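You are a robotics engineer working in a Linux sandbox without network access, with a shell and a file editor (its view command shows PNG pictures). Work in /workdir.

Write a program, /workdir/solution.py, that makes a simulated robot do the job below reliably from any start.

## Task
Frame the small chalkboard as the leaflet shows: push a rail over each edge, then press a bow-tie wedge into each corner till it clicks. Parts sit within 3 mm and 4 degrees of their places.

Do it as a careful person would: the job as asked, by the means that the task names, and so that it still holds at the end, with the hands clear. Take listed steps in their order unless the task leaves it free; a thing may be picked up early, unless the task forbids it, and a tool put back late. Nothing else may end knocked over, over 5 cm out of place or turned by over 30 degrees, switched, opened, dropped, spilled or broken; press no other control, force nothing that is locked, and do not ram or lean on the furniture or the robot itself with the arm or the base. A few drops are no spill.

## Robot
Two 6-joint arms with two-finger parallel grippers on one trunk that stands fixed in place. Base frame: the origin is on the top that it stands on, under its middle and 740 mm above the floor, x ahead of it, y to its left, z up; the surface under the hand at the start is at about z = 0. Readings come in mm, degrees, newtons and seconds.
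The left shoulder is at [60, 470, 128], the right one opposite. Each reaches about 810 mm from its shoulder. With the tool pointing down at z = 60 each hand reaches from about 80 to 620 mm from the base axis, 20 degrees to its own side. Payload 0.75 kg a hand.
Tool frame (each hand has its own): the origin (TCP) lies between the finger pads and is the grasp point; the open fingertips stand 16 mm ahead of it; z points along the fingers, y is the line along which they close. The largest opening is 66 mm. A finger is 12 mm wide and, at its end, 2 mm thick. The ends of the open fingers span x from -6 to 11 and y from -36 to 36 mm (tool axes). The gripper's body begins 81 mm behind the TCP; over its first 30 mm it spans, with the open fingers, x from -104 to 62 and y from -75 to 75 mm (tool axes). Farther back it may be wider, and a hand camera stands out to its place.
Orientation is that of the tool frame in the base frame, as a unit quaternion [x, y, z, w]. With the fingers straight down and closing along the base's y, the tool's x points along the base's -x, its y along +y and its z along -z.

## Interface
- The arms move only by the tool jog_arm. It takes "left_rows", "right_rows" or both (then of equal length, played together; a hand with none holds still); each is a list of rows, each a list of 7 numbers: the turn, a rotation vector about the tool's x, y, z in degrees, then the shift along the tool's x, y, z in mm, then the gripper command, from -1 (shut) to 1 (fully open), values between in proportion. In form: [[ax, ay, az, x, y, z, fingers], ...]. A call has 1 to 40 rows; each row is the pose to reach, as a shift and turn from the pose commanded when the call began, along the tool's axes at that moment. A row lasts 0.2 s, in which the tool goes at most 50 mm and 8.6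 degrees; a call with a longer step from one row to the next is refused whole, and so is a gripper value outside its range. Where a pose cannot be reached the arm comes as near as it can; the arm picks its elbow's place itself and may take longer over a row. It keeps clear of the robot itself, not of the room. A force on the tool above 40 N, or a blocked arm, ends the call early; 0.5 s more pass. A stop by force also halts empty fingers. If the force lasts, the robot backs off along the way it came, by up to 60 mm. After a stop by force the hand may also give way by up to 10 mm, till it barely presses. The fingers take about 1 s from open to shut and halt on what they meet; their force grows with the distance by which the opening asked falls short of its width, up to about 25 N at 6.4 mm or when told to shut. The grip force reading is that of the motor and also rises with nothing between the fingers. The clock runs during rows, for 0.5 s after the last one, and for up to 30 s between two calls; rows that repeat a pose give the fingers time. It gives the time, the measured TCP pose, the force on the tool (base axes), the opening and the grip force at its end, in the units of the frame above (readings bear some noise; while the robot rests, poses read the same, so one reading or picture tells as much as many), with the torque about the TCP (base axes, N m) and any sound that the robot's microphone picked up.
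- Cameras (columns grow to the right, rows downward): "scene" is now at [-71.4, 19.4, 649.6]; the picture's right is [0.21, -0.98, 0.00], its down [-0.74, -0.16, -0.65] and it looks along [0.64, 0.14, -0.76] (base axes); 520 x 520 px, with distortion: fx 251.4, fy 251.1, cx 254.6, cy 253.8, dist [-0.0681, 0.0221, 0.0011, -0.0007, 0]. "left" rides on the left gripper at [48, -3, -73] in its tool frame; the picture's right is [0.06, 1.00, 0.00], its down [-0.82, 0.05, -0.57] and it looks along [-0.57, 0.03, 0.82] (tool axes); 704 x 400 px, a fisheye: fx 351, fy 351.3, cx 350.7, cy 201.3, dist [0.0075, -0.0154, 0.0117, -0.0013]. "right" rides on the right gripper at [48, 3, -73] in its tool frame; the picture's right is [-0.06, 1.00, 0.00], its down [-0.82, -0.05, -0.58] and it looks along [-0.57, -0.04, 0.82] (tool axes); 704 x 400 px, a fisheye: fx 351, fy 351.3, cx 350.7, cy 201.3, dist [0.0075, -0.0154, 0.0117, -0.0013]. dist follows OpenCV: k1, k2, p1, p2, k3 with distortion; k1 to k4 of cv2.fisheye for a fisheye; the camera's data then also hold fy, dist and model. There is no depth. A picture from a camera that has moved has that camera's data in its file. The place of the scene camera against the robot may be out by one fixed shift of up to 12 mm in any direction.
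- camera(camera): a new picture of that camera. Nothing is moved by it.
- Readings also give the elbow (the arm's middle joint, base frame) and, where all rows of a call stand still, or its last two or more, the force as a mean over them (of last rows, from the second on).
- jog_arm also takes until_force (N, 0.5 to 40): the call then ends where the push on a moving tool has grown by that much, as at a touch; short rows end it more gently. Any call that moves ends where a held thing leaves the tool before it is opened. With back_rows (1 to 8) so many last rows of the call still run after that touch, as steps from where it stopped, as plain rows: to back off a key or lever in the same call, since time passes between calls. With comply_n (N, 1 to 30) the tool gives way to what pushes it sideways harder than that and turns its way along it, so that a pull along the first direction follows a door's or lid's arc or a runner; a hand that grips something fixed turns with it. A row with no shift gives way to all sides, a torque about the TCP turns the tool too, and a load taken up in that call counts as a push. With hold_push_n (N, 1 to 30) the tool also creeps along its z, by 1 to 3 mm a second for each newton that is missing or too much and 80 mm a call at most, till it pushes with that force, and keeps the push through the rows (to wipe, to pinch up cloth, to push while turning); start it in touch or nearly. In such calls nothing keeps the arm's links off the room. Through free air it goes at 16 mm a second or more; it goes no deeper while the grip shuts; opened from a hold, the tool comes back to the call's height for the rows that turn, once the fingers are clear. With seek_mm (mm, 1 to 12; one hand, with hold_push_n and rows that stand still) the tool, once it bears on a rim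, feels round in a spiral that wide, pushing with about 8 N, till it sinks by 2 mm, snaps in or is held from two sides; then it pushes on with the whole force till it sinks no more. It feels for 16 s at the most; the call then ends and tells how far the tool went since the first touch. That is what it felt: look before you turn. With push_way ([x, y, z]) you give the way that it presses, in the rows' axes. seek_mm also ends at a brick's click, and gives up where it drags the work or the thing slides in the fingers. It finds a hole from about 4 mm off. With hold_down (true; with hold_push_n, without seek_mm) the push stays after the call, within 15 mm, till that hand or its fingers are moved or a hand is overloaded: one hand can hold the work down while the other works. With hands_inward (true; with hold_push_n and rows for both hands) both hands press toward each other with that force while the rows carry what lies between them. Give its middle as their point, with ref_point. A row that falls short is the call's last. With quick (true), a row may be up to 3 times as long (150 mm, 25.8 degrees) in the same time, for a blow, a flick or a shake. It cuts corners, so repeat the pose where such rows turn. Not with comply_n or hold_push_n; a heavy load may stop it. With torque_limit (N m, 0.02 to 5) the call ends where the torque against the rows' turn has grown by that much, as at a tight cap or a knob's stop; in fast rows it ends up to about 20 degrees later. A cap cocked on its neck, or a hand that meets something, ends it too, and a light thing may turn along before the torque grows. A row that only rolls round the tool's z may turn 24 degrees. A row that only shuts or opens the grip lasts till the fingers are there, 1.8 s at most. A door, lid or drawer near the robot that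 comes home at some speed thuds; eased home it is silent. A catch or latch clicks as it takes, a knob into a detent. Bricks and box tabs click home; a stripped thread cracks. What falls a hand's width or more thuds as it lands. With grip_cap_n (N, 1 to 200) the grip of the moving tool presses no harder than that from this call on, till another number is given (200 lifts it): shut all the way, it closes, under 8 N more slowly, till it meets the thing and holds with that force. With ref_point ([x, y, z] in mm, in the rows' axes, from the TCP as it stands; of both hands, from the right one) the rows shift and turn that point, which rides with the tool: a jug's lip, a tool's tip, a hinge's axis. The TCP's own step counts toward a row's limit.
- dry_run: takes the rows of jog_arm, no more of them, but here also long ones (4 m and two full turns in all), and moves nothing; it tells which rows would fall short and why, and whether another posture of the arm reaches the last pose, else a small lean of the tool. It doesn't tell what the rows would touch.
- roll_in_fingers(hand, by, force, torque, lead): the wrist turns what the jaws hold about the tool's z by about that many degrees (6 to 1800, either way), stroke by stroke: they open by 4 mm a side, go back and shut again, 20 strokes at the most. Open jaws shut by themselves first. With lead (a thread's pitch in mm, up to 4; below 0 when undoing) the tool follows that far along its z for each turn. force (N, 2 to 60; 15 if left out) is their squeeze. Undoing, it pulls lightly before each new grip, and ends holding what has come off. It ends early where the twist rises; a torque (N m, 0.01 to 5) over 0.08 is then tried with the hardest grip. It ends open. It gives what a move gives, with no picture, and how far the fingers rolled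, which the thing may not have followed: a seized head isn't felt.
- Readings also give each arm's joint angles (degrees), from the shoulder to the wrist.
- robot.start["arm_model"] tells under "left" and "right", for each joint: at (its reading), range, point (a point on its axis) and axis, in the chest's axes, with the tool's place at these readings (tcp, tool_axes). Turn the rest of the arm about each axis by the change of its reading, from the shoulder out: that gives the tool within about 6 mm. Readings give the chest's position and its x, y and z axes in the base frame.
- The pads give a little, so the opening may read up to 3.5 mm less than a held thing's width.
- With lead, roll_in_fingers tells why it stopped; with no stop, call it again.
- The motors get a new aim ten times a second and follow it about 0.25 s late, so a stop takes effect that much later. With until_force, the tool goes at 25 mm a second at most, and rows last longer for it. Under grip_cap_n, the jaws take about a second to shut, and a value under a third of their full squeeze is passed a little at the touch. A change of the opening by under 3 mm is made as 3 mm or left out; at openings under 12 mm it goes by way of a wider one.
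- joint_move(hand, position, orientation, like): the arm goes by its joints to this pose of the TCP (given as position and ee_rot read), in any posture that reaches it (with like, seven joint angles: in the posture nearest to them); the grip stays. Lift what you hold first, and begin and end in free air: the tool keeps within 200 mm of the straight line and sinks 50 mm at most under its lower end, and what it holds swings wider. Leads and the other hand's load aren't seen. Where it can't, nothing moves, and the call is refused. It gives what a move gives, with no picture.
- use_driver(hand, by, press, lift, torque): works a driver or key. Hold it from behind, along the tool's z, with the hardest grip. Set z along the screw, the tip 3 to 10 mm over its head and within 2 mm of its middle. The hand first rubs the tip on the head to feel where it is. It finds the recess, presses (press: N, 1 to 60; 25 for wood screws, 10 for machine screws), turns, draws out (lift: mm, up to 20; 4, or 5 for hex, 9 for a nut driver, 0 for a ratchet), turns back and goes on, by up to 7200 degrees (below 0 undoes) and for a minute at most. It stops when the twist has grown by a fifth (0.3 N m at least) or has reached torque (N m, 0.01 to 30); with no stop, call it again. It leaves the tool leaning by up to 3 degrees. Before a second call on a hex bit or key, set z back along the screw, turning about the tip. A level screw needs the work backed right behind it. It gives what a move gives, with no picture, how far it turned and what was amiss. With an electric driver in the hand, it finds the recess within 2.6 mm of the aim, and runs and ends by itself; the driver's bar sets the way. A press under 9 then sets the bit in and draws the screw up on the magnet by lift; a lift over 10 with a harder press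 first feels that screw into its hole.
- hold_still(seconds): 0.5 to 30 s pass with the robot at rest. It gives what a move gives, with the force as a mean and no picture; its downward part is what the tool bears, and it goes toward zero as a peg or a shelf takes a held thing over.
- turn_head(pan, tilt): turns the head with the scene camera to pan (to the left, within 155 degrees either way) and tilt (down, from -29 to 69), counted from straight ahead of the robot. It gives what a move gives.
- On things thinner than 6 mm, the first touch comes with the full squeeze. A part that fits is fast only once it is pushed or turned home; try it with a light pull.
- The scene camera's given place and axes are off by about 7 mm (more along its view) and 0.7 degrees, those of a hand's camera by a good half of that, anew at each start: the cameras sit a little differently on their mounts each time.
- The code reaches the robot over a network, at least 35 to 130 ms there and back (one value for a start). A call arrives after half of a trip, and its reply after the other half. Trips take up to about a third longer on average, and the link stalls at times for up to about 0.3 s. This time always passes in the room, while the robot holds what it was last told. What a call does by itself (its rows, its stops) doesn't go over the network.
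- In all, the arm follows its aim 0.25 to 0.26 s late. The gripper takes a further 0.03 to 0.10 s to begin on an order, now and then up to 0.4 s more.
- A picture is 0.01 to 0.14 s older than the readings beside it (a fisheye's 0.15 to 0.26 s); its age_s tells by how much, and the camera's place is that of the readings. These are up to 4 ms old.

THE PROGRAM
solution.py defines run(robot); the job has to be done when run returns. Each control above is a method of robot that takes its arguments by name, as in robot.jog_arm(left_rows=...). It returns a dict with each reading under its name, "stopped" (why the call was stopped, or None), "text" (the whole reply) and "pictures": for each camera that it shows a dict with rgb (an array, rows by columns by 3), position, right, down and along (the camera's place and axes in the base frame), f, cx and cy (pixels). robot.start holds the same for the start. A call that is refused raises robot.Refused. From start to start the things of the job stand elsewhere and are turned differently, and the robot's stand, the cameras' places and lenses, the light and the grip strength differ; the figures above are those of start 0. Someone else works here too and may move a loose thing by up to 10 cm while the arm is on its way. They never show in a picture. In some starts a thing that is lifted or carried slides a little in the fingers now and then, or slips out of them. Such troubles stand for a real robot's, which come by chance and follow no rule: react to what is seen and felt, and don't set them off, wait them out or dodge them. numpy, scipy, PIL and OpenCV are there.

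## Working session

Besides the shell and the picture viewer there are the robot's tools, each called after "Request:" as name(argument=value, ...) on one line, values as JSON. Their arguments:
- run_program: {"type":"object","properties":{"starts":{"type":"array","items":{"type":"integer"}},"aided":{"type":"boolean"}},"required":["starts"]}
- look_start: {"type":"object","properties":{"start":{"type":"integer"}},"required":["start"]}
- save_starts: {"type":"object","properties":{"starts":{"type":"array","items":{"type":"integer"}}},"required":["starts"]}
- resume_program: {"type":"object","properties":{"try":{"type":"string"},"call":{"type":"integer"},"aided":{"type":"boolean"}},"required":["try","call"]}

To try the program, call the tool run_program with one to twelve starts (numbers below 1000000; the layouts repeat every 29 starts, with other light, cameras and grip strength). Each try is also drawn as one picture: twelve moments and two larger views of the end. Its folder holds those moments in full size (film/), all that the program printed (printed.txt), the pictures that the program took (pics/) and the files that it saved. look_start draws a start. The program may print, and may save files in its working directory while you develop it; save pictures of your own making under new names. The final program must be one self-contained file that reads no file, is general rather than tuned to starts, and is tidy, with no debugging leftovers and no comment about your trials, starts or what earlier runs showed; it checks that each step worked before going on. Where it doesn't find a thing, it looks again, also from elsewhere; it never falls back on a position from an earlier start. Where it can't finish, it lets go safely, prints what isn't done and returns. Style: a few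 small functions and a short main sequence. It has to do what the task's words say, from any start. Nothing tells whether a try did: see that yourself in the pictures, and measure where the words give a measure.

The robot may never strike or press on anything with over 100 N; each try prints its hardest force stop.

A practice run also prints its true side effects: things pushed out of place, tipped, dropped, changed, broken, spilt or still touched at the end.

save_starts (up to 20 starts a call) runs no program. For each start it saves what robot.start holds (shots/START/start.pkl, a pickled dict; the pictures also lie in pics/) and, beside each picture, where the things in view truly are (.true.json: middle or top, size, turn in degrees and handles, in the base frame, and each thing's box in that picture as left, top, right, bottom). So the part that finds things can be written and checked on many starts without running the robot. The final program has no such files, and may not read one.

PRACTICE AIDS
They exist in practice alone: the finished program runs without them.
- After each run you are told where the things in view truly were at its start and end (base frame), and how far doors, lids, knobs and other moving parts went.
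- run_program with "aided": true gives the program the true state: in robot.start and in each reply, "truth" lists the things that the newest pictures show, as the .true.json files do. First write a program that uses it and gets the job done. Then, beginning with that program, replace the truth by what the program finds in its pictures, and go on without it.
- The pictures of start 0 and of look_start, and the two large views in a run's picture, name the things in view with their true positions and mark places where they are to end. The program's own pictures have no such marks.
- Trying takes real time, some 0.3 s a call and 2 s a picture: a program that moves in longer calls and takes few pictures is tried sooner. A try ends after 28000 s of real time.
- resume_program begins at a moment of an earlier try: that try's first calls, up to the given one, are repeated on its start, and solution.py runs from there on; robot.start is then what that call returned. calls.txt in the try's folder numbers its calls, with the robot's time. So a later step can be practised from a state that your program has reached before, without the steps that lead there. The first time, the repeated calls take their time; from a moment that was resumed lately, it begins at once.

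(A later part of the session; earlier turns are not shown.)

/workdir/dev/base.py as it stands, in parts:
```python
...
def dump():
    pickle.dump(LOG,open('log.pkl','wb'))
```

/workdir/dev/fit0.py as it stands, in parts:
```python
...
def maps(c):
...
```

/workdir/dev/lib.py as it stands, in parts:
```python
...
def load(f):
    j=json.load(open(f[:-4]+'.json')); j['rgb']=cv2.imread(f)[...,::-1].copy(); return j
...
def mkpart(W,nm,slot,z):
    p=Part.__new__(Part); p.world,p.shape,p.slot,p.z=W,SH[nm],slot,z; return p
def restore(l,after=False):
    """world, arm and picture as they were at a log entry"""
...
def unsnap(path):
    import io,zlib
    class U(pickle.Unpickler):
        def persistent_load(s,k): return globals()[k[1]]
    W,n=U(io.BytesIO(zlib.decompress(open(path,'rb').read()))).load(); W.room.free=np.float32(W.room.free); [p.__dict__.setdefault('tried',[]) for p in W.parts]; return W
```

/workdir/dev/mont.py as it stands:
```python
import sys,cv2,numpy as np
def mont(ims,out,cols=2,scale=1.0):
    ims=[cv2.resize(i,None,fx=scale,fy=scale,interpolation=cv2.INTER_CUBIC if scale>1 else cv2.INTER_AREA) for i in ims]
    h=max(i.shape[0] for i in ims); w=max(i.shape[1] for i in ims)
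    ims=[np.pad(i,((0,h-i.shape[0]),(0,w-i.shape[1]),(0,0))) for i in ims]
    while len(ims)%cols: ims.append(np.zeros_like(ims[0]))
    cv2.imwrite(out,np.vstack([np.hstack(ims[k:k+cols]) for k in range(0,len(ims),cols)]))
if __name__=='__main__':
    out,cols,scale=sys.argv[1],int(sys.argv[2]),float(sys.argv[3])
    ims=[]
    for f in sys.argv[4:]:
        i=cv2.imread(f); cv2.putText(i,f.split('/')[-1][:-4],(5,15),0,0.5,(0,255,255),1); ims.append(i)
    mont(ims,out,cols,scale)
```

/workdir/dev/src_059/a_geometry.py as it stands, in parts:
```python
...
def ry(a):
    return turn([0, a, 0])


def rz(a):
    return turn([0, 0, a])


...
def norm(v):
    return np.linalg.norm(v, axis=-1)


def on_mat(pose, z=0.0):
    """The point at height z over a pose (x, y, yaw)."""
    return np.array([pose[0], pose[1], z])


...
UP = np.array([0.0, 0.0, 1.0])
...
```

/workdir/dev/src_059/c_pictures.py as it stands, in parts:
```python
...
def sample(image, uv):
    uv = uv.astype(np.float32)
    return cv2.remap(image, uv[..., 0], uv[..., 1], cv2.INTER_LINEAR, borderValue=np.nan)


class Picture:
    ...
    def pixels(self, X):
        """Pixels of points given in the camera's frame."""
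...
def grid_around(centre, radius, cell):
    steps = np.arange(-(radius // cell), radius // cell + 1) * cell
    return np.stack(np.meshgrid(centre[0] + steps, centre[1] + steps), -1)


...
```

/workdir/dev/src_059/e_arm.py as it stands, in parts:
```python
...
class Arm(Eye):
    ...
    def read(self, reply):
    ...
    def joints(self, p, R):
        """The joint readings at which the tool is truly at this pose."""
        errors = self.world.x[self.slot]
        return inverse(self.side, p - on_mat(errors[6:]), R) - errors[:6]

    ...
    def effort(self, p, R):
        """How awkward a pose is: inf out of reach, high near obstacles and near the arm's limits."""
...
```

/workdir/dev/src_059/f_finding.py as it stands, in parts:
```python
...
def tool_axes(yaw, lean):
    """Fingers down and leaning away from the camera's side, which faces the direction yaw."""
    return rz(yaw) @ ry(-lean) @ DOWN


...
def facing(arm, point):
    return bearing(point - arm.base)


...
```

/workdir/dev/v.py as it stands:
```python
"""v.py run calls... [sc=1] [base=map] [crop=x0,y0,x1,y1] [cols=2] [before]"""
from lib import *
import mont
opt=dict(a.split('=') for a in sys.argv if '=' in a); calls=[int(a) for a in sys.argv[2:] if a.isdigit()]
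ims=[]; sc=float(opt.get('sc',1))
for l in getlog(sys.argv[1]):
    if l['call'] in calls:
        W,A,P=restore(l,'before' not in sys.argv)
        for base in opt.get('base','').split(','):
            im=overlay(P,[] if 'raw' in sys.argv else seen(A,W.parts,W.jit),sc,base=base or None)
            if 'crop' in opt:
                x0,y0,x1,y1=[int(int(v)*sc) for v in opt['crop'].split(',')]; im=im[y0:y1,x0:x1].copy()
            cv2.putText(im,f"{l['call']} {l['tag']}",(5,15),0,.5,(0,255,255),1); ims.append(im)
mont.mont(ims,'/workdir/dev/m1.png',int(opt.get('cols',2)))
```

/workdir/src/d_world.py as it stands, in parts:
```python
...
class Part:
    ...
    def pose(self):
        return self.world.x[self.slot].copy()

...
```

View /workdir/dev/m2.png

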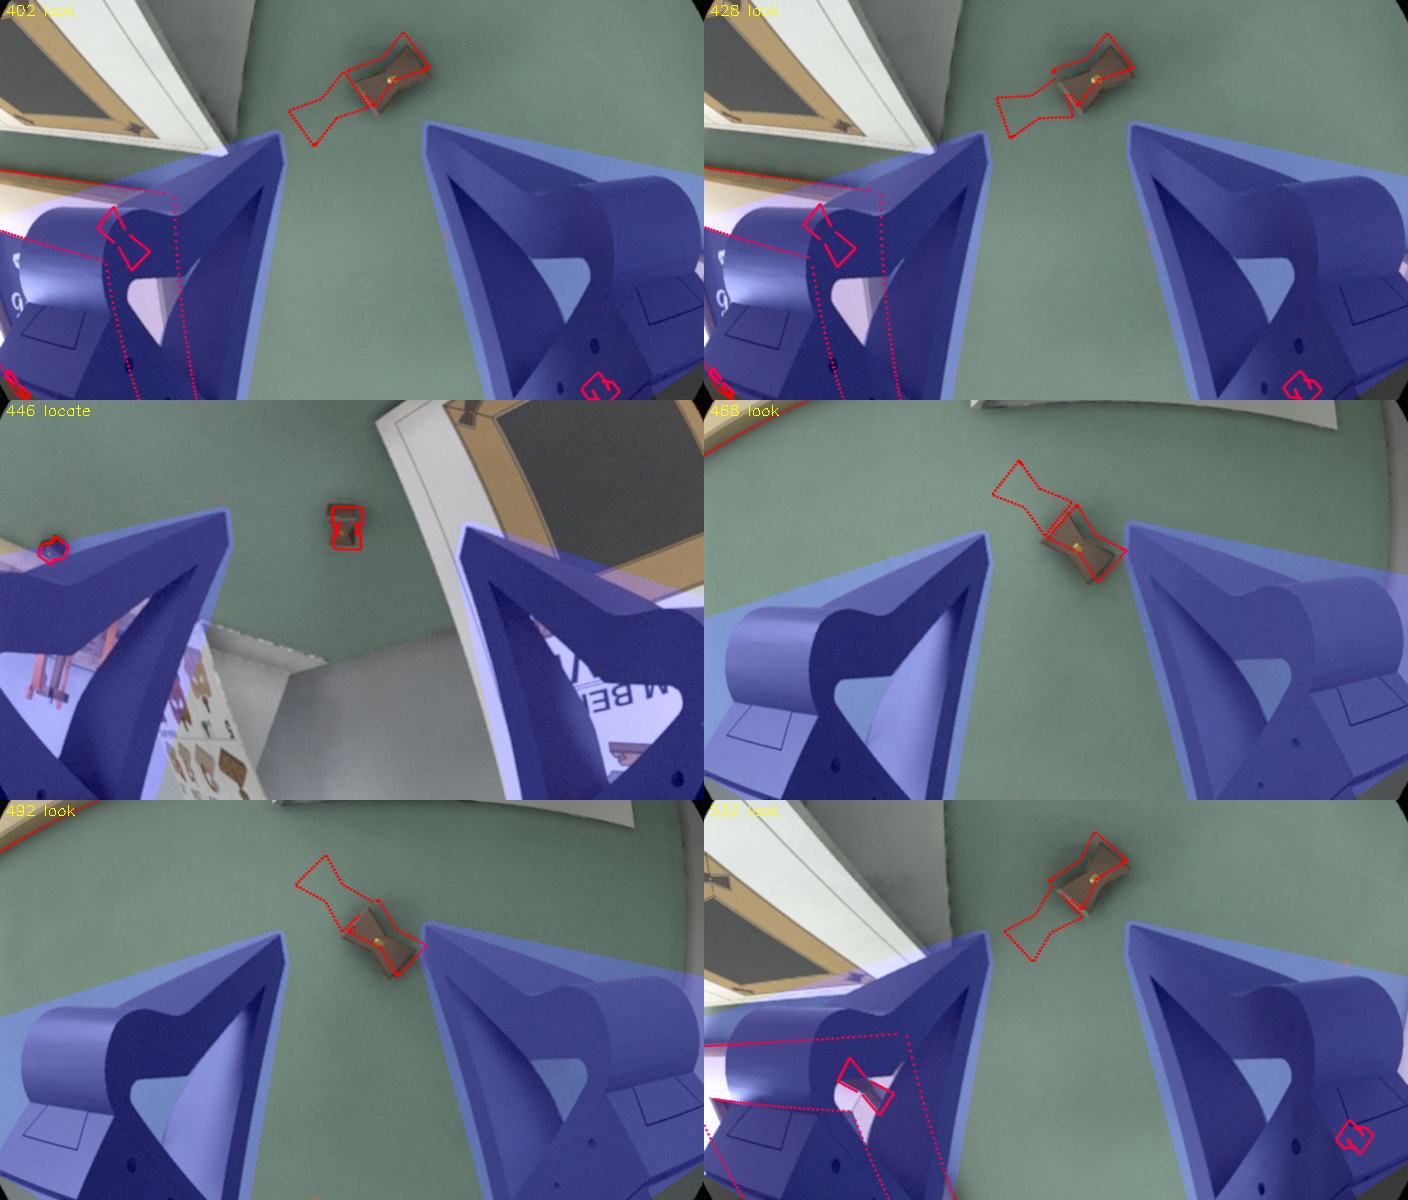

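View /workdir/dev/m1.png

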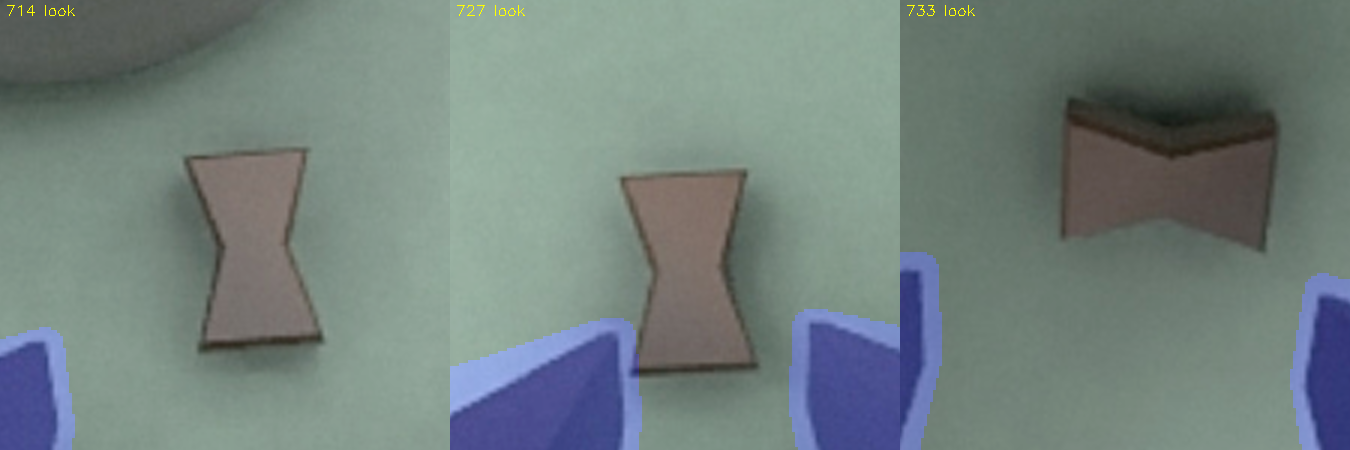

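```bash
cd /workdir && grep -E "\-> B" runs/064_start36/trace.txt | sed -E 's/R\[[^]]*\] ?//g' | cut -c1-200; awk '($1>=432 && $1<=470)' runs/064_start36/trace.txt | grep -vE "measure|nudge" | cut -c1-200 | head -40; ls runs/064_start36 | head -30 | tr '\n' ' '
```

```text
 27       -> B[362.26 131.02  -0.1 ] W[ 258. -190.  144.] W[303. -34.  84.] W[252. 509. 144.] W[531. 395. 144.] 3.3s
 74       -> B[364.02 129.35  -0.17] W[ 258. -190.  144.] W[303. -34.  84.] W[252. 509. 144.] W[531. 395. 144.] 3.4s
106       -> B[363.08 128.32  -0.57] W[ 258. -190.  144.] W[303. -34.  84.] W[252. 509. 144.] W[531. 395. 144.] 3.2s
154       -> B[362.76 128.86  -0.77] W[ 258. -190.  144.] W[303. -34.  84.] W[252. 509. 144.] W[531. 395. 144.] 3.3s
234       -> B[361.61 127.63  -0.88] W[ 258. -190.  144.] W[303. -34.  84.] W[531. 395. 144.] W[252. 509. 144.] 3.4s
282     -> B[362.16 127.96  -1.25] W[ 258. -190.  144.] W[303. -34.  84.] W[252. 509. 144.] W[531. 395. 144.] 0.6s
392     -> B[361.8  128.34  -1.17] W[ 258. -190.  144.] W[198.73 -41.86  -0.69] W[303. -34.  84.] W[531. 395. 144.] 0.6s
527     -> B[362.63 128.96  -0.89] W[ 258. -190.  144.] W[198.6  -41.65  -0.62] W[303. -34.  84.] W[ 84.  11. 168.] 0.6s
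612     -> B[361.93 129.62  -0.9 ] W[270.76  40.85 -45.46] W[ 258. -190.  144.] W[198.56 -41.63  -0.61] W[ 84.  11. 168.] 0.6s
709     -> B[362.45 128.34  -0.68] W[270.74  40.84 -45.45] W[450.93  38.4   44.07] W[ 258. -190.  144.] W[ 84.  11. 168.] 0.6s
950     -> B[365.1  127.44  -1.83] W[270.72  40.93 -45.35] W[450.95  38.62  44.17] W[ 258. -190.  144.] W[197.65 -40.18  -0.97] 0.6s
1085     -> B[366.1  126.6   -2.13] W[270.71  40.93 -45.35] W[450.92  38.61  44.17] W[459.21 213.35 133.27] W[ 258. -190.  144.] 0.6s
432       -> -1.21 0.1s
433      . move True z 85.3 miss [ 1.    1.38 -0.81] [ 0.28 -0.1  -0.03] F [-0.6  0.8 -0.9]
433      carry left [270.23  40.53 -45.76] 22
435        load [0.78 0.  ] [-1.63 -0.04  3.81  0.02 -0.55 -0.07] w 26.7
435         gaps [-11.62   5.36  -3.31] [-7.87 -0.66  3.29] [ 0.24 -1.41  0.07] [-8.98  3.78 -0.05] share 0.00
435      !! insert Trouble('the rails do not meet in a corner')
435    !! fit_wedge Trouble('the rails do not meet in a corner')
435  let_go right
435  let_go left
439  recover 
439    locate left W[248.74  96.96 -25.81]
450     -> None 1.5s
451    locate right W[248.8   96.99 -25.8 ]
462     -> None 1.5s
462  fit_wedge  270
462    fit_rail  270
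462      steer  R[260.76 126.56 -91.62] 0 
463        . move True z 260.0 miss [-1.57 -0.59 -3.13] [0.53 0.55 0.08] F [-1.8  0.1 -0.9]
465        . move True z 80.4 miss [ 0.27  0.05 -0.43] [ 0.32 -0.18  0.22] F [ 0.8 -2.7  0.2]
466        look left R[260.76 126.56 -91.62]
467         -> True 0.1s
467        grasp left [260.53 122.68  30.4 ] y-92l0s0 36
468          . move True z 50.4 miss [ 0.15  1.08 -1.36] [ 0.06 -0.04  0.16] F [-0.7  0.4 -0.3]
469          . move True z 30.4 miss [ 0.53  0.69 -0.05] [ 0.04 -0.17  0.01] F [ 1.4 -1.5  2.5]
1057.snap 151.snap 231.snap 24.snap 274.snap 584.snap 677.snap 71.snap calls.txt film film.png log.pkl mov.pkl pics printed.txt snd.pkl solution.py trace.txt 
```

```bash
cd /workdir/dev && cat lib.py | head -70
```

```text
import glob,json,pickle,os,sys
import os
for f in sorted(glob.glob('/workdir/src/[a-y]_*.py')): exec(compile(open(f).read(),f,'exec'))
np.set_printoptions(precision=2,suppress=True,linewidth=200)
SH=dict(B=BOARD,R=RAIL,W=WEDGE)
def load(f):
    j=json.load(open(f[:-4]+'.json')); j['rgb']=cv2.imread(f)[...,::-1].copy(); return j
class FakeRobot:
    def __init__(s,start): s.start=start
def overlay(picture,things,sc=1,gamma=.7,base=None):
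    im=np.uint8(255*(picture.data['rgb'][...,::-1]/255.)**gamma) if base is None else cv2.cvtColor(np.uint8(255*np.nan_to_num(picture.maps[base]).clip(0,1)),cv2.COLOR_GRAY2BGR)
    im=cv2.resize(im,None,fx=sc,fy=sc,interpolation=cv2.INTER_CUBIC)
    for k,(shape,R,t) in enumerate(things):
        i=shape.outline(-R.T@t)
        for other,M,o in things[:k]+things[k+1:]: i&=~other.hides((shape.points@R.T+t-o)@M,-o@M)
        for u in picture.pixels(shape.points[i]@R.T+t):
            if np.isfinite(u).all() and abs(u).max()<2000: cv2.circle(im,np.int32(((u+.5)*sc-.5)*16),12,(0,0,255),-1,cv2.LINE_AA,4)
    m=cv2.resize(np.uint8(np.isnan(picture.maps['mat'])),None,fx=sc,fy=sc,interpolation=cv2.INTER_NEAREST); im[m>0,0]=np.minimum(im[m>0,0].astype(int)+70,255)
    return im
def seen(arm,parts,jit=np.zeros(6)):
    p,R=arm.camera(); p,R=p+jit[:3],turn(jit[3:])@R
    return [(a.shape,R.T@rz(a.pose[2]),R.T@(on_mat(a.pose,a.z)-p)) for a in parts]+([arm.load.seen()] if arm.load else [])
_fit=fit
def fit(*a):
    global LAST
    LAST=_fit(*a); return LAST
def rundir(run): return sorted(glob.glob('/workdir/runs/%03d_start%s'%(int(str(run).split('/')[0]),(str(run)+'/*').split('/')[1])))[0]
def getlog(run):
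    L=pickle.load(open(rundir(run)+'/log.pkl','rb'))
    for l in L:
        if 'data' in l: l['data']['rgb']=cv2.imdecode(l['data']['png'],1)[...,::-1].copy()
    return L
def start(n): return pickle.load(open(f'/workdir/shots/{n}/start.pkl','rb'))
def mkpart(W,nm,slot,z):
    p=Part.__new__(Part); p.world,p.shape,p.slot,p.z=W,SH[nm],slot,z; return p
def restore(l,after=False):
    """world, arm and picture as they were at a log entry"""
    W=World(FakeRobot(start(0))); A=getattr(W,l['arm']); A.read(l['reply'])
    P=Picture(l['data']); A.mount=A.mount[0],A.reading[1].T@P.R
    W.x=l['x'].copy(); W.cov=np.float64(l['cov']); parts=l['parts']; ld=l['load']; W.jit=np.zeros(6)
    if after and 'x1' in l: W.x=l['x1'][:-6].copy(); parts=l['parts1']; W.jit=l['x1'][-6:]
    if after and 'load1' in l: ld=l['load1']
    W.parts=[mkpart(W,*p) for p in parts]
    W.board=[p for p in W.parts if p.shape is BOARD][0]
    if ld:
        A.load=Load.__new__(Load); A.load.arm,A.load.part,A.load.R,A.load.t=A,mkpart(W,ld[0],None,0),ld[1],ld[2]
    return W,A,A.picture(l['data'])
def unsnap(path):
    import io,zlib
    class U(pickle.Unpickler):
        def persistent_load(s,k): return globals()[k[1]]
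    W,n=U(io.BytesIO(zlib.decompress(open(path,'rb').read()))).load(); W.room.free=np.float32(W.room.free); [p.__dict__.setdefault('tried',[]) for p in W.parts]; return W
```

```bash
cd /workdir/dev && nproc && cat > t71.py <<'E'
"""stud score in all close looks at wedges"""
from lib import *
import re
from multiprocessing import Pool
def one(d):
    out=[]
    try: L=pickle.load(open(d+'/log.pkl','rb')); T=open(d+'/trace.txt').read().split('\n')
    except Exception: return out
    for l in L:
        if l['tag']!='look' or 'parts1' not in l or l['parts1'][0][0]!='W': continue
        ms=[t for t in T if t.split()[:2]==[str(l['call']),'measure']]
        if not ms: continue
        ok='True' in ms[-1]; sl=[float(v) for v in re.findall(r'\[([^\]]*)\]',ms[-1 if ok else 0])[0].split()]
        l['data']['rgb']=cv2.imdecode(l['data']['png'],1)[...,::-1].copy()
        W,A,P=restore(l,ok); part=mkpart(W,*l['parts1'][0])
        R,t=rz(part.pose[2]),on_mat(part.pose,part.z+7)
        spot=t+7*R[:,2]+np.dstack([grid_around((0,0),3,.5),np.zeros((13,13))])@P.R.T
        uv=P.pixels((spot-P.p)@P.R); s=np.nan_to_num(sample(P.maps['wood'],uv)).mean()
        c=uv[6,6]; x,y=int(c[0]),int(c[1]); im=cv2.copyMakeBorder(l['data']['rgb'],40,40,40,40,0)[y:y+80,x:x+80,::-1].copy()
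        out.append((d[14:],l['call'],l['arm'],part.z,ok,*sl,s,im))
    return out
if __name__=='__main__':
    ds=sorted(sum((glob.glob(f'/workdir/runs/{int(r):03d}_start*') for r in sys.argv[1:]),[]))
    with Pool(4) as p: rows=sum(p.map(one,ds),[])
    pickle.dump(rows,open('t71.pkl','wb')); print(len(rows))
E
time python t71.py $(seq 50 64) && python - <<'E'
import pickle,numpy as np
rows=pickle.load(open('/workdir/dev/t71.pkl','rb'))
ok=[r for r in rows if r[4]]
print(np.percentile([r[7] for r in ok],[0,1,2,5,10,25,50,90]).round(3))
for r in sorted(ok,key=lambda r:r[7])[:22]: print(r[:7],round(r[7],3))
print('failed')
for r in rows:
    if not r[4]: print(r[:7],round(r[7],3))
E
```

```text
2
572
[0.    0.172 0.246 0.37  0.437 0.474 0.508 0.591]
('064_start36', 714, 'right', 0.0, True, 0.91, 0.81) 0.0
('064_start36', 727, 'right', 0.0, True, 0.8, 0.56) 0.001
('064_start36', 733, 'left', 0.0, True, 0.98, 0.94) 0.002
('064_start36', 762, 'left', 13, True, 0.79, 0.54) 0.003
('064_start36', 795, 'left', 13, True, 0.84, 0.73) 0.004
('058_start56', 1041, 'left', 13, True, 0.85, 0.61) 0.166
('064_start35', 91, 'right', 0.0, True, 0.96, 0.86) 0.178
('060_start45', 844, 'left', 13, True, 0.79, 0.46) 0.232
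('058_start56', 931, 'left', 13, True, 0.85, 0.62) 0.233
('058_start56', 278, 'left', 0.0, True, 1.0, 1.0) 0.243
('060_start45', 897, 'left', 13, True, 0.75, 0.46) 0.244
('058_start56', 1065, 'left', 13, True, 0.88, 0.54) 0.245
('060_start45', 1055, 'left', 13, True, 0.78, 0.5) 0.251
('058_start56', 906, 'left', 13, True, 0.86, 0.62) 0.257
('055_start27', 927, 'left', 13, True, 0.79, 0.54) 0.274
('064_start41', 671, 'right', 0.0, True, 0.6, 0.49) 0.274
('060_start45', 876, 'left', 13, True, 0.79, 0.46) 0.289
('058_start55', 406, 'left', 0.0, True, 1.0, 1.0) 0.291
('055_start27', 891, 'left', 13, True, 0.74, 0.54) 0.302
('053_start21', 502, 'right', 0.0, True, 0.91, 0.79) 0.326
('064_start46', 547, 'left', 0.0, True, 0.89, 0.83) 0.337
('055_start27', 590, 'left', 13, True, 0.79, 0.58) 0.342
failed
('055_start18', 367, 'left', 0.0, False, 0.0, 0.0) 0.0
('055_start27', 1047, 'left', 13, False, 0.66, 0.22) 0.068
('058_start56', 802, 'left', 13, False, 0.78, 0.42) 0.007
('060_start45', 264, 'left', 0.0, False, 0.16, 0.0) 0.0
('060_start45', 291, 'left', 0.0, False, 0.78, 0.31) 0.411
('060_start45', 869, 'left', 13, False, 0.8, 0.38) 0.262
('060_start85', 880, 'left', 13, False, 0.66, 0.23) 0.258
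('064_start38', 32, 'left', 0.0, False, 0.46, 0.0) 0.0
('064_start46', 41, 'left', 0.0, False, 0.23, 0.0) 0.0
('064_start46', 402, 'right', 0.0, False, 0.36, 0.0) 0.0
('064_start46', 428, 'right', 0.0, False, 0.39, 0.0) 0.0
('064_start46', 468, 'right', 0.0, False, 0.12, 0.0) 0.0
('064_start46', 492, 'right', 0.0, False, 0.24, 0.0) 0.0
('064_start46', 532, 'right', 0.0, False, 0.0, 0.0) 0.0
('064_start46', 1098, 'left', 13, False, 0.81, 0.44) 0.497
('064_start46', 1364, 'left', 13, False, 0.84, 0.39) 0.497
('064_start52', 84, 'left', 0.0, False, 0.73, 0.36) 0.893
real	0m11.463s
user	0m21.428s
sys	0m0.905s
```

```bash
cd /workdir && awk '($1>=134 && $1<=182)' runs/064_start52/trace.txt | grep -vE "\. move" | cut -c1-230 | head -60; cd dev; python v.py 64/52 137 143 169 sc=1 cols=2
```

```text
135        release right
137      look right R[365.3   24.78   0.27]
138        measure True [0.87 0.71] R[365.97  24.97   0.17] jit 0.09 0.04
138       -> True 0.1s
138    steer  R[365.97  24.97   0.17] 0 
142      look left R[365.97  24.97   0.17]
143        measure True [0.87 0.76] R[365.73  26.29   0.22] jit 0.24 0.08 [ 3.05 -0.39 -0.26] [  2.64 -15.57  -0.61]
143       -> True 0.1s
143      grasp left [361.73  26.27  30.4 ] y-180l0s0 36
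152      measure True [0.8  0.58] R[365.66  26.21   0.06] jit 0.13 0.04 [ 3.2  -0.25 -0.2 ] [  2.82 -15.81  -0.66]
157      measure True [0.8  0.46] R[363.46  40.24   0.74] jit 0.19 0.06 [ 2.71 -0.51 -0.35] [ 0.88 -1.8   0.03]
160      . nudge [-0.9   1.78 -0.03] got [-0.82  1.16  0.38] 0.01 lead [-0.15  0.34  0.09] F [-0.4  1.6 -1.1]
161      measure True [0.79 0.45] R[361.95  41.34   0.78] jit 0.17 0.06 [ 2.28 -0.67 -0.49] [-0.6  -0.58  0.07]
164      . nudge [ 0.59  0.59 -0.07] got [ 0.57  0.76 -0.17] -0.12 lead [-0.15  0.34  0.24] F [ 0.2 -1.3 -0.4]
165      measure True [0.81 0.48] R[362.48  42.1    0.65] jit 0.08 0.03 [ 1.57 -0.81 -0.66] [-0.11  0.47 -0.09]
168      look left R[362.48  42.1    0.65]
169        measure False [0.82 0.43] R[362.48  42.1    0.65] jit 0.13 0.06 [ 1.57 -0.81 -0.66] [-0.11  0.47 -0.09]
169        measure False [0.53 0.  ] R[338.48  42.1    0.65] jit 0.08 0.04 [ 1.57 -0.81 -0.66] [-24.11   0.78  -0.09]
169        measure False [0.38 0.  ] R[328.48  41.99   0.65] jit 0.08 0.04 [ 1.57 -0.81 -0.66] [-34.11   0.79  -0.09]
169        measure False [0.82 0.45] R[348.48  42.22   0.65] jit 0.10 0.05 [ 1.57 -0.81 -0.66] [-14.11   0.76  -0.09]
169        !! look Trouble('a part is not where it was')
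169      !! steer Trouble('a part is not where it was')
169    !! fit_rail Trouble('a part is not where it was')
169  let_go right
169  let_go left
170  fit_rail  0
170    lay_rail  0
170      survey 
172        board 0.56 [12.  9.] -0.7
172        measure True [0.94 0.9 ] B[365.84 136.5    0.77] jit 0.03 0.05
172        !! survey Trouble('the board has been moved')
172      !! lay_rail Trouble('the board has been moved')
172    !! fit_rail Trouble('the board has been moved')
172  let_go right
172  let_go left
172  fit_rail  0
172    lay_rail  0
172      survey 
174        board 0.56 [6. 6.] -0.8
176       -> B[365.84 136.5    0.77] R[291. 389. 192.] R[372. -55. 357.] R[268.68 130.84 -89.9 ] W[ 213. -220.  168.] W[196.9  -10.3   89.87] W[366. 485.  24.] W[426. 284. 168.] R[369.  47.   0.] 5.6s
176    steer  R[369.  47.   0.] 0 
179      look left R[369.  47.   0.]
180        measure True [0.76 0.52] R[364.82  42.8    0.65] jit 0.06 0.02 [ 0.23 -0.01 -0.2 ]
180       -> True 0.1s
180      grasp left [363.48  42.78  32.4 ] y1l20s0 36
```

```bash
cd /workdir/dev; python v.py 64/52 143 169 sc=1.4 cols=1 && cp m1.png m2.png; python v.py 64/52 169 sc=1 cols=2 base=brown,light raw; ls ../runs/064_start52/pics | head -30 | tr '\n' ' '
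```

```text
000_left.json 000_left.png 000_right.json 000_right.png 000_scene.json 000_scene.png 005_scene.json 005_scene.png 007_left.json 007_left.png 011_left.json 011_left.png 014_left.json 014_left.png 018_left.json 018_left.png 021_left.json 021_left.png 025_left.json 025_left.png 029_left.json 029_left.png 033_scene.json 033_scene.png 039_left.json 039_left.png 047_left.json 047_left.png 050_left.json 050_left.png 
```

View /workdir/dev/m2.png

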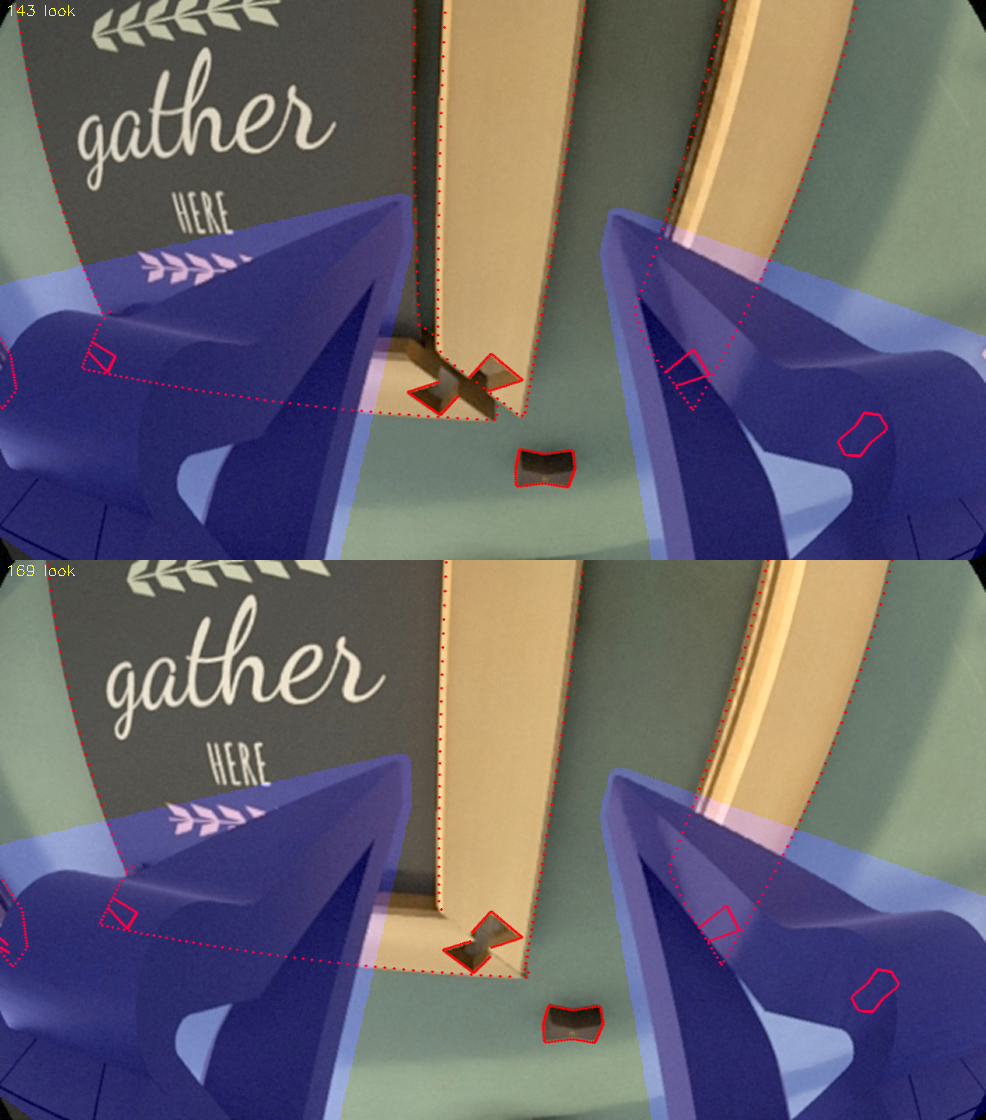

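```bash
cd /workdir && cat > dev/t72.py <<'E'
import sys,glob,re,numpy as np
from collections import defaultdict
B=defaultdict(list); LK=[]
for d in sorted(sum((glob.glob(f'/workdir/runs/{int(r):03d}_start*') for r in sys.argv[1:]),[])):
    try: T=open(d+'/trace.txt').read().split('\n')
    except: continue
    n=0
    for i,l in enumerate(T):
        w=l.split()
        if len(w)<3: continue
        if w[1]=='fit_rail' : n=(270,0,90,180).index(int(w[2]))
        if w[1]=='fit_wedge': n=4
        if w[1]=='board':
            x,y=map(float,re.findall(r'\[([^\]]*)\]',l)[0].split()); B[n].append((float(w[2]),np.linalg.norm([x,y,1.6*float(w[-1])]),d[14:],w[0]))
        if w[1]=='look' and w[3][0]=='R':
            ms=[]
            for t in T[i+1:i+7]:
                if t.split()[1:2]!=['measure']: break
                ms.append((t.split()[2],*map(float,re.findall(r'\[([^\]]*)\]',t)[0].split())))
            if ms: LK.append((d[14:],w[0],ms))
for n in sorted(B):
    a=np.array([b[:2] for b in B[n]]); print(n,len(a),'score',np.percentile(a[:,0],[0,5,50,95,100]).round(2),'misfit',np.percentile(a[:,1],[50,90,99,100]).round(1))
    print('   ',[(round(b[0],2),round(b[1]),*b[2:]) for b in sorted(B[n],key=lambda b:-b[1]) if b[0]>.55][:5])
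first=np.array([l[2][0][2] for l in LK if l[2][0][0]=='True']); print(len(LK),np.percentile(first,[0,.5,1,2,5,10,50]))
for l in LK:
    if l[2][0][0]=='False' and (l[2][-1][0]=='False' or l[2][0][2]>.2): print(l[0],l[1],[m[1:] for m in l[2]],l[2][-1][0])
E
python dev/t72.py $(seq 48 64) | cut -c1-260
```

```text
0 53 score [0.49 0.62 0.67 0.7  0.72] misfit [3.1 3.4 4.7 6. ]
    [(0.66, 4, '064_start47', '27'), (0.67, 3, '058_start43', '27'), (0.66, 3, '058_start55', '27'), (0.68, 3, '064_start51', '27'), (0.62, 3, '055_start18', '27')]
1 57 score [0.55 0.56 0.6  0.65 0.67] misfit [ 9.1 12.2 13.6 15. ]
    [(0.56, 15, '064_start52', '172'), (0.57, 13, '055_start24', '75'), (0.59, 12, '058_start33', '68'), (0.62, 12, '055_start27', '71'), (0.6, 12, '064_start51', '71')]
2 55 score [0.52 0.54 0.59 0.63 0.66] misfit [12.7 13.5 15.1 15.1]
    [(0.56, 15, '064_start48', '130'), (0.62, 15, '058_start33', '142'), (0.6, 15, '055_start27', '137'), (0.58, 15, '058_start44', '150'), (0.56, 14, '064_start51', '145')]
3 58 score [0.48 0.5  0.56 0.61 0.64] misfit [10.2 12.7 37.6 70.2]
    [(0.56, 70, '064_start52', '357'), (0.57, 13, '055_start27', '187'), (0.56, 11, '055_start20', '183'), (0.57, 11, '064_start49', '174'), (0.57, 11, '060_start45', '184')]
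4 233 score [0.45 0.46 0.52 0.57 0.6 ] misfit [ 6.9  9.6 11.2 12.4]
    [(0.56, 10, '058_start57', '478'), (0.57, 9, '055_start23', '411'), (0.56, 9, '060_start85', '574'), (0.56, 9, '060_start85', '555'), (0.56, 7, '064_start36', '950')]
977 [0.48   0.6119 0.6646 0.7192 0.79   0.84   0.95  ]
048_start16 107 [(0.43, 0.0)] False
055_start22 96 [(0.24, 0.0), (0.55, 0.02), (0.55, 0.03), (0.56, 0.0)] False
058_start33 232 [(0.61, 0.0)] False
058_start33 242 [(0.22, 0.0), (0.68, 0.2), (0.68, 0.2), (0.61, 0.08)] False
058_start33 252 [(0.21, 0.0), (0.68, 0.2), (0.68, 0.2), (0.59, 0.07)] False
058_start33 274 [(0.23, 0.0), (0.67, 0.19), (0.68, 0.19), (0.59, 0.07)] False
058_start33 284 [(0.22, 0.0), (0.68, 0.2), (0.68, 0.2), (0.6, 0.1)] False
058_start33 306 [(0.23, 0.0), (0.67, 0.19), (0.67, 0.19), (0.58, 0.0)] False
058_start33 316 [(0.22, 0.0), (0.66, 0.19), (0.67, 0.19), (0.58, 0.08)] False
058_start40 51 [(0.11, 0.0)] False
058_start57 81 [(0.32, 0.0), (0.52, 0.0), (0.54, 0.0), (0.51, 0.0)] False
060_start31 45 [(0.13, 0.0)] False
064_start35 127 [(0.26, 0.0)] False
064_start41 134 [(0.31, 0.0), (0.49, 0.0), (0.51, 0.0), (0.48, 0.0)] False
064_start42 115 [(0.48, 0.0)] False
064_start46 126 [(0.17, 0.0)] False
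064_start47 113 [(0.55, 0.22), (0.49, 0.03), (0.56, 0.22), (0.92, 0.93)] True
064_start51 95 [(0.28, 0.0)] False
064_start52 168 [(0.82, 0.43), (0.53, 0.0), (0.38, 0.0), (0.82, 0.45)] False
```

```bash
cd /workdir/dev; awk '($1>=76 && $1<=92)' ../runs/064_start52/trace.txt | grep -vE "\. move" | cut -c1-230 | head -20; python v.py 64/52 84 92 sc=1.5 cols=2 crop=180,0,530,250; cp m1.png m2.png;  python v.py 60/45 291 sc=1.5 cols=2 crop=180,0,530,250; python - <<'E'
import cv2,numpy as np
a,b=cv2.imread('m2.png'),cv2.imread('m1.png'); cv2.imwrite('m2.png',np.hstack([a,b[:,:525]]))
E
```

```text
 76        measure True [0.95 0.88] R[270.03 130.39 -89.72] jit 0.05 0.03 [-0.58 -0.2  -0.24]
 76       -> True 0.1s
 76  SNAP 76
 76  fit_rail  0
 76    lay_rail  0
 76      survey 
 79        board 0.60 [12.  0.] -0.5
 79       -> B[362.23 130.64   0.52] R[270.03 130.39 -89.72] R[291. 389. 192.] R[372. -55. 357.] R[ 450. -151.  159.] W[ 213. -220.  168.] W[366. 485.  24.] W[384.  14.  36.] W[426. 284. 168.] 3.4s
 79      fetch  W[384.  14.  36.] () 0 ()
 79        easiest () W[384.  14.  36.] 0 14
 79         -> None 0.0s
 79        detours  W[384.  14.  36.] () 0
 79         -> <24> 0.0s
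 79        easiest <24> W[384.  14.  36.] 0 150
 81         -> (left [-0.   -1.35 23.69]y-90l10s0 [198 -12  90]) 0.0s
 83        look left W[384.  14.  36.]
 84          measure False [0.73 0.36] W[384.  14.  36.] jit 0.16 0.05
 84          measure False [0.73 0.36] W[385.5  11.   30. ] jit 0.16 0.05
 84          measure False [0.41 0.05] W[376.84   6.    30.  ] jit 0.13 0.04
 84          measure False [0.37 0.03] W[394.16  16.    30.  ] jit 0.14 0.04
```

View /workdir/dev/m2.png

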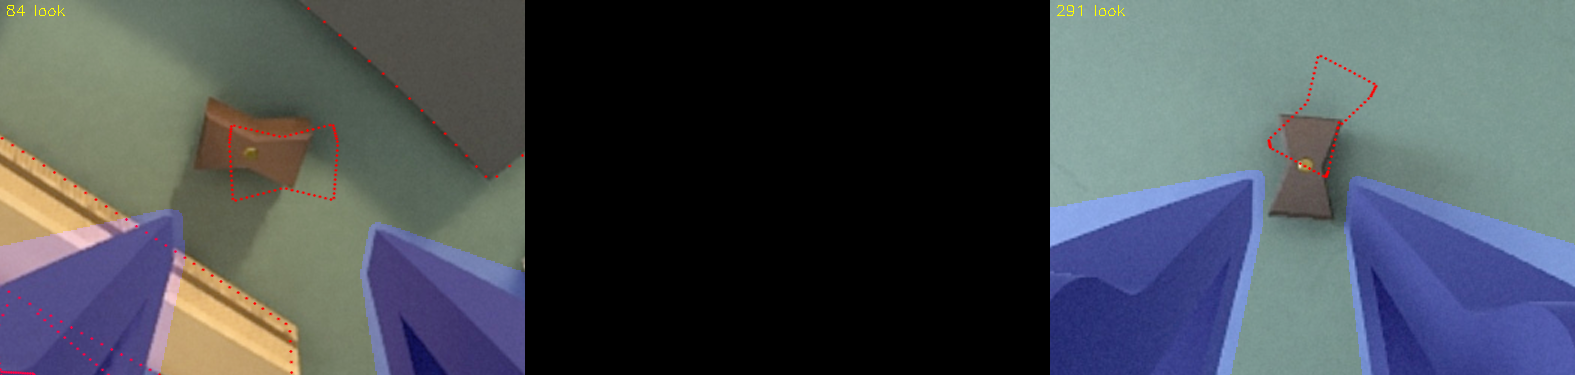

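```bash
cd /workdir/dev; awk '($1>=355 && $1<=392)' ../runs/064_start52/trace.txt | grep -vE "measure|let_go|survey|lay_rail|fit_rail" | cut -c1-250 | head -50; python v.py 64/52 364 376 sc=1 cols=2
```

```text
357        board 0.56 [ 63. -15.] -16.9
359        board 0.56 [-3.  0.] -0.8
359       -> B[423.79 122.92 -14.23] R[291. 389. 192.] R[393.  26. 348.] R[268.37 130.94 -88.31] R[540. 101.  90.] W[ 213. -220.  168.] W[196.63 -10.2   89.72] W[366. 485.  24.] W[199.68  52.58 -91.78] 3.1s
359      fetch  R[540. 101.  90.] ([449.84 225.67 165.77]) 0 (left right)
359        easiest ((41.15 left [ 1.34 -0.   24.9 ]y180l20s0 [449.84 225.67 165.77]) (57.51 left [ 8.85  0.   22.16]y0l-20s0 [449.84 225.67 165.77]) (62.84 left [ 3.99 -0.   25.  ]y180l30s0 [449.84 225.67 165.77]) (148.84 left [10.91  0.   21.  ]y0l-
359         -> None 0.0s
359        detours  R[540. 101.  90.] ([449.84 225.67 165.77]) 0
359         -> <44> 0.1s
359        easiest <48> R[540. 101.  90.] 0 150
361         -> (left [ 1.34 -0.   24.9 ]y180l20s0 [449.84 225.67 165.77]) 0.0s
363        look left R[540. 101.  90.]
364         -> True 0.1s
364        grasp left [539.78 100.17  24.9 ] y-90l20s0 36 3
365          . move True z 44.9 miss [ 0.74 -1.32 -3.39] [0.23 0.5  0.1 ] F [-6.   3.  -1.4]
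366          . move True z 44.9 miss [ 0.21 -0.33 -0.66] [ 0.09 -0.21 -0.22] F [-4.2  2.1 -2.5]
367            # stopped in row 5 (left hand): the force on the tool changed by as much as was asked; the commanded pose now lies on the row's line, as far along as the tool got []
367          . move False z 24.9 miss [ 2.19 -2.41 15.34] [-0.58 -0.7   0.8 ] F [ 4.5 -2.6  0.9]
367          !! grasp Trouble('the fingers met something beside a part')
367        !! fetch Trouble('the fingers met something beside a part')
370        board 0.56 [0. 0.] -0.8
370       -> B[421.54 122.55 -14.19] R[291. 389. 192.] R[393.  26. 348.] R[268.38 131.09 -88.3 ] R[539.79  98.83  90.47] W[ 213. -220.  168.] W[196.66 -10.05  89.73] W[366. 485.  24.] W[199.67  52.74 -91.76] 3.1s
370      fetch  R[539.79  98.83  90.47] ([447.53 225.31 165.81]) 0 (left right)
370        easiest ((93.72 left [ 1.34 -0.   24.9 ]y180l20s0 [447.53 225.31 165.81]) (118.27 left [ 3.99 -0.   25.  ]y180l30s0 [447.53 225.31 165.81]) (117.20 left [ 8.85  0.   22.16]y0l-20s0 [447.53 225.31 165.81])) R[539.79  98.83  90.47] 0 14
370         -> None 0.0s
370        detours  R[539.79  98.83  90.47] ([447.53 225.31 165.81]) 0
370         -> <33> 0.1s
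370        easiest <36> R[539.79  98.83  90.47] 0 150
372         -> (left [ 1.34 -0.   24.9 ]y180l20s0 [447.53 225.31 165.81]) 0.0s
374        look left R[539.79  98.83  90.47]
375         -> True 0.1s
375        grasp left [539.77 100.06  24.9 ] y-90l20s0 36 3
376          . move True z 44.9 miss [2.86 1.36 3.74] [-0.07 -0.34 -0.09] F [ 3.4 -1.7  0.7]
377          . move True z 44.9 miss [ 0.96 -0.84  1.85] [ 0.01 -0.26 -0.04] F [-2.1  1.8 -0.8]
378          . move True z 24.9 miss [ 0.93 -1.51 12.64] [-0.75 -0.96  0.05] F [-2.   0.4 15.2]
379            # stopped in row 4 (left hand): the force on the tool changed by as much as was asked; the commanded pose now lies on the row's line, as far along as the tool got []
379          . move False z 24.9 miss [ 0.84 -1.8  12.93] [-0.74 -0.77  0.27] F [ 4.3 -2.2  4.6]
379          !! grasp Trouble('the fingers met something beside a part')
379        !! fetch Trouble('the fingers met something beside a part')
382        board 0.56 [0. 0.] -0.8
382       -> B[421.51 122.4  -14.17] R[291. 389. 192.] R[393.  26. 348.] R[268.37 131.1  -88.29] R[539.78  98.72  90.48] W[ 213. -220.  168.] W[196.67 -10.04  89.73] W[366. 485.  24.] W[199.65  52.74 -91.75] 3.2s
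382      fetch  R[539.78  98.72  90.48] ([447.46 225.17 165.83]) 0 (left right)
382        easiest ((108.36 left [ 1.34 -0.   24.9 ]y180l20s0 [447.46 225.17 165.83]) (122.93 left [ 8.85  0.   22.16]y0l-20s0 [447.46 225.17 165.83]) (132.89 left [ 3.99 -0.   25.  ]y180l30s0 [447.46 225.17 165.83])) R[539.78  98.72  90.48] 0 14
382         -> None 0.0s
382        detours  R[539.78  98.72  90.48] ([447.46 225.17 165.83]) 0
382         -> <24> 0.1s
382        easiest <27> R[539.78  98.72  90.48] 0 150
384         -> (left [ 1.34 -0.   24.9 ]y180l20s0 [447.46 225.17 165.83]) 0.0s
386        look left R[539.78  98.72  90.48]
387         -> True 0.1s
387        grasp left [539.7   99.99  24.9 ] y-90l20s0 36 3
```

```bash
cd /workdir/dev; ls ../runs/064_start51/*.snap; cat > t73.py <<'E'
from lib import *
W=unsnap('/workdir/runs/064_start51/485.snap')
for b in [W.board.pose,np.array([380,260,0.]),np.array([300,250,0.])]:
  arm=W.right; ahead=facing(arm,b); print(b)
  for lean,dist in (30,380),(25,330),(10,300),(35,430),(40,470),(30,470),(45,450):
    row=[]
    for side in 0,-28,28,-15,15:
        R=tool_axes(ahead+side,lean); p=on_mat(b,10)-R@(dist*ry(-22)@UP+arm.mount[0]); row.append('%6.1f(z%.0f q2=%.0f)'%(arm.effort(p,R),p[2],arm.joints(p,R)[2]))
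    print(lean,dist,*row)
E
python t73.py; grep -h -A8 "calibrate right" ../runs/06[04]*/trace.txt | grep -c "measure True"; for f in ../runs/06[04]*/trace.txt; do awk '/calibrate right/{on=1;n=0;next} on&&/measure True/{n++;next} on&&!/measure|move/{printf "%d ",n;on=0}' $f; done
```

```text
../runs/064_start51/142.snap
../runs/064_start51/210.snap
../runs/064_start51/24.snap
../runs/064_start51/276.snap
../runs/064_start51/346.snap
../runs/064_start51/419.snap
../runs/064_start51/485.snap
../runs/064_start51/68.snap
[361.82 231.2    1.83]
30 380    0.0(z204 q2=77)    0.0(z204 q2=56)    0.1(z204 q2=55)    0.0(z204 q2=72)    0.0(z204 q2=71)
25 330    0.6(z189 q2=53)    inf(z189 q2=23)    inf(z189 q2=11)    2.4(z189 q2=47)    2.7(z189 q2=46)
10 300    inf(z201 q2=11)    inf(z201 q2=11)    inf(z201 q2=11)    inf(z201 q2=11)    inf(z201 q2=11)
35 430    0.0(z212 q2=97)    0.0(z212 q2=75)    0.4(z212 q2=73)    0.0(z212 q2=91)    0.0(z212 q2=90)
40 470    0.0(z205 q2=113)    0.0(z205 q2=88)    0.0(z205 q2=87)    0.0(z205 q2=106)    0.0(z205 q2=105)
30 470    0.0(z260 q2=86)    0.0(z260 q2=62)    0.5(z260 q2=61)    0.0(z260 q2=80)    0.0(z260 q2=79)
45 450    0.0(z168 q2=122)   58.5(z168 q2=96)    5.4(z168 q2=95)    0.0(z168 q2=114)    0.0(z168 q2=114)
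[380. 260.   0.]
30 380    0.0(z204 q2=66)    4.8(z204 q2=39)    5.8(z204 q2=36)    0.0(z204 q2=60)    0.0(z204 q2=59)
25 330    inf(z189 q2=31)    inf(z189 q2=11)    inf(z189 q2=11)    inf(z189 q2=11)    inf(z189 q2=11)
10 300    inf(z201 q2=11)    inf(z201 q2=11)    inf(z201 q2=11)    inf(z201 q2=11)    inf(z201 q2=11)
35 430    0.0(z212 q2=89)    0.0(z212 q2=64)    0.0(z212 q2=62)    0.0(z212 q2=82)    0.0(z212 q2=81)
40 470    0.0(z205 q2=107)    0.0(z205 q2=80)   65.0(z205 q2=78)    0.0(z205 q2=99)    0.0(z205 q2=98)
30 470    0.0(z260 q2=78)    1.7(z260 q2=49)    2.3(z260 q2=47)    0.0(z260 q2=71)    0.0(z260 q2=70)
45 450    0.0(z168 q2=115)   98.0(z168 q2=88)   42.8(z168 q2=87)    0.0(z168 q2=107)    0.0(z168 q2=107)
[300. 250.   0.]
30 380    0.0(z204 q2=79)    0.0(z204 q2=58)    0.0(z204 q2=56)    0.0(z204 q2=73)    0.0(z204 q2=73)
25 330    0.0(z189 q2=55)    inf(z189 q2=29)    inf(z189 q2=24)    1.7(z189 q2=49)    2.0(z189 q2=48)
10 300    inf(z201 q2=11)    inf(z201 q2=11)    inf(z201 q2=11)    inf(z201 q2=11)    inf(z201 q2=11)
35 430    0.0(z212 q2=98)    0.0(z212 q2=76)    0.0(z212 q2=74)    0.0(z212 q2=92)    0.0(z212 q2=91)
40 470    0.0(z205 q2=114)    8.2(z205 q2=89)   10.2(z205 q2=88)    0.0(z205 q2=107)    0.0(z205 q2=106)
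30 470    0.0(z260 q2=87)    0.0(z260 q2=64)    0.0(z260 q2=62)    0.0(z260 q2=81)    0.0(z260 q2=80)
45 450    0.0(z168 q2=123)  110.4(z168 q2=97)    5.0(z168 q2=96)    0.0(z168 q2=115)    0.0(z168 q2=114)
85
3 3 4 3 3 3 3 3 4 3 4 3 3 3 3 3 4 3 1 1 1 1 1 1 1 1 3 
```

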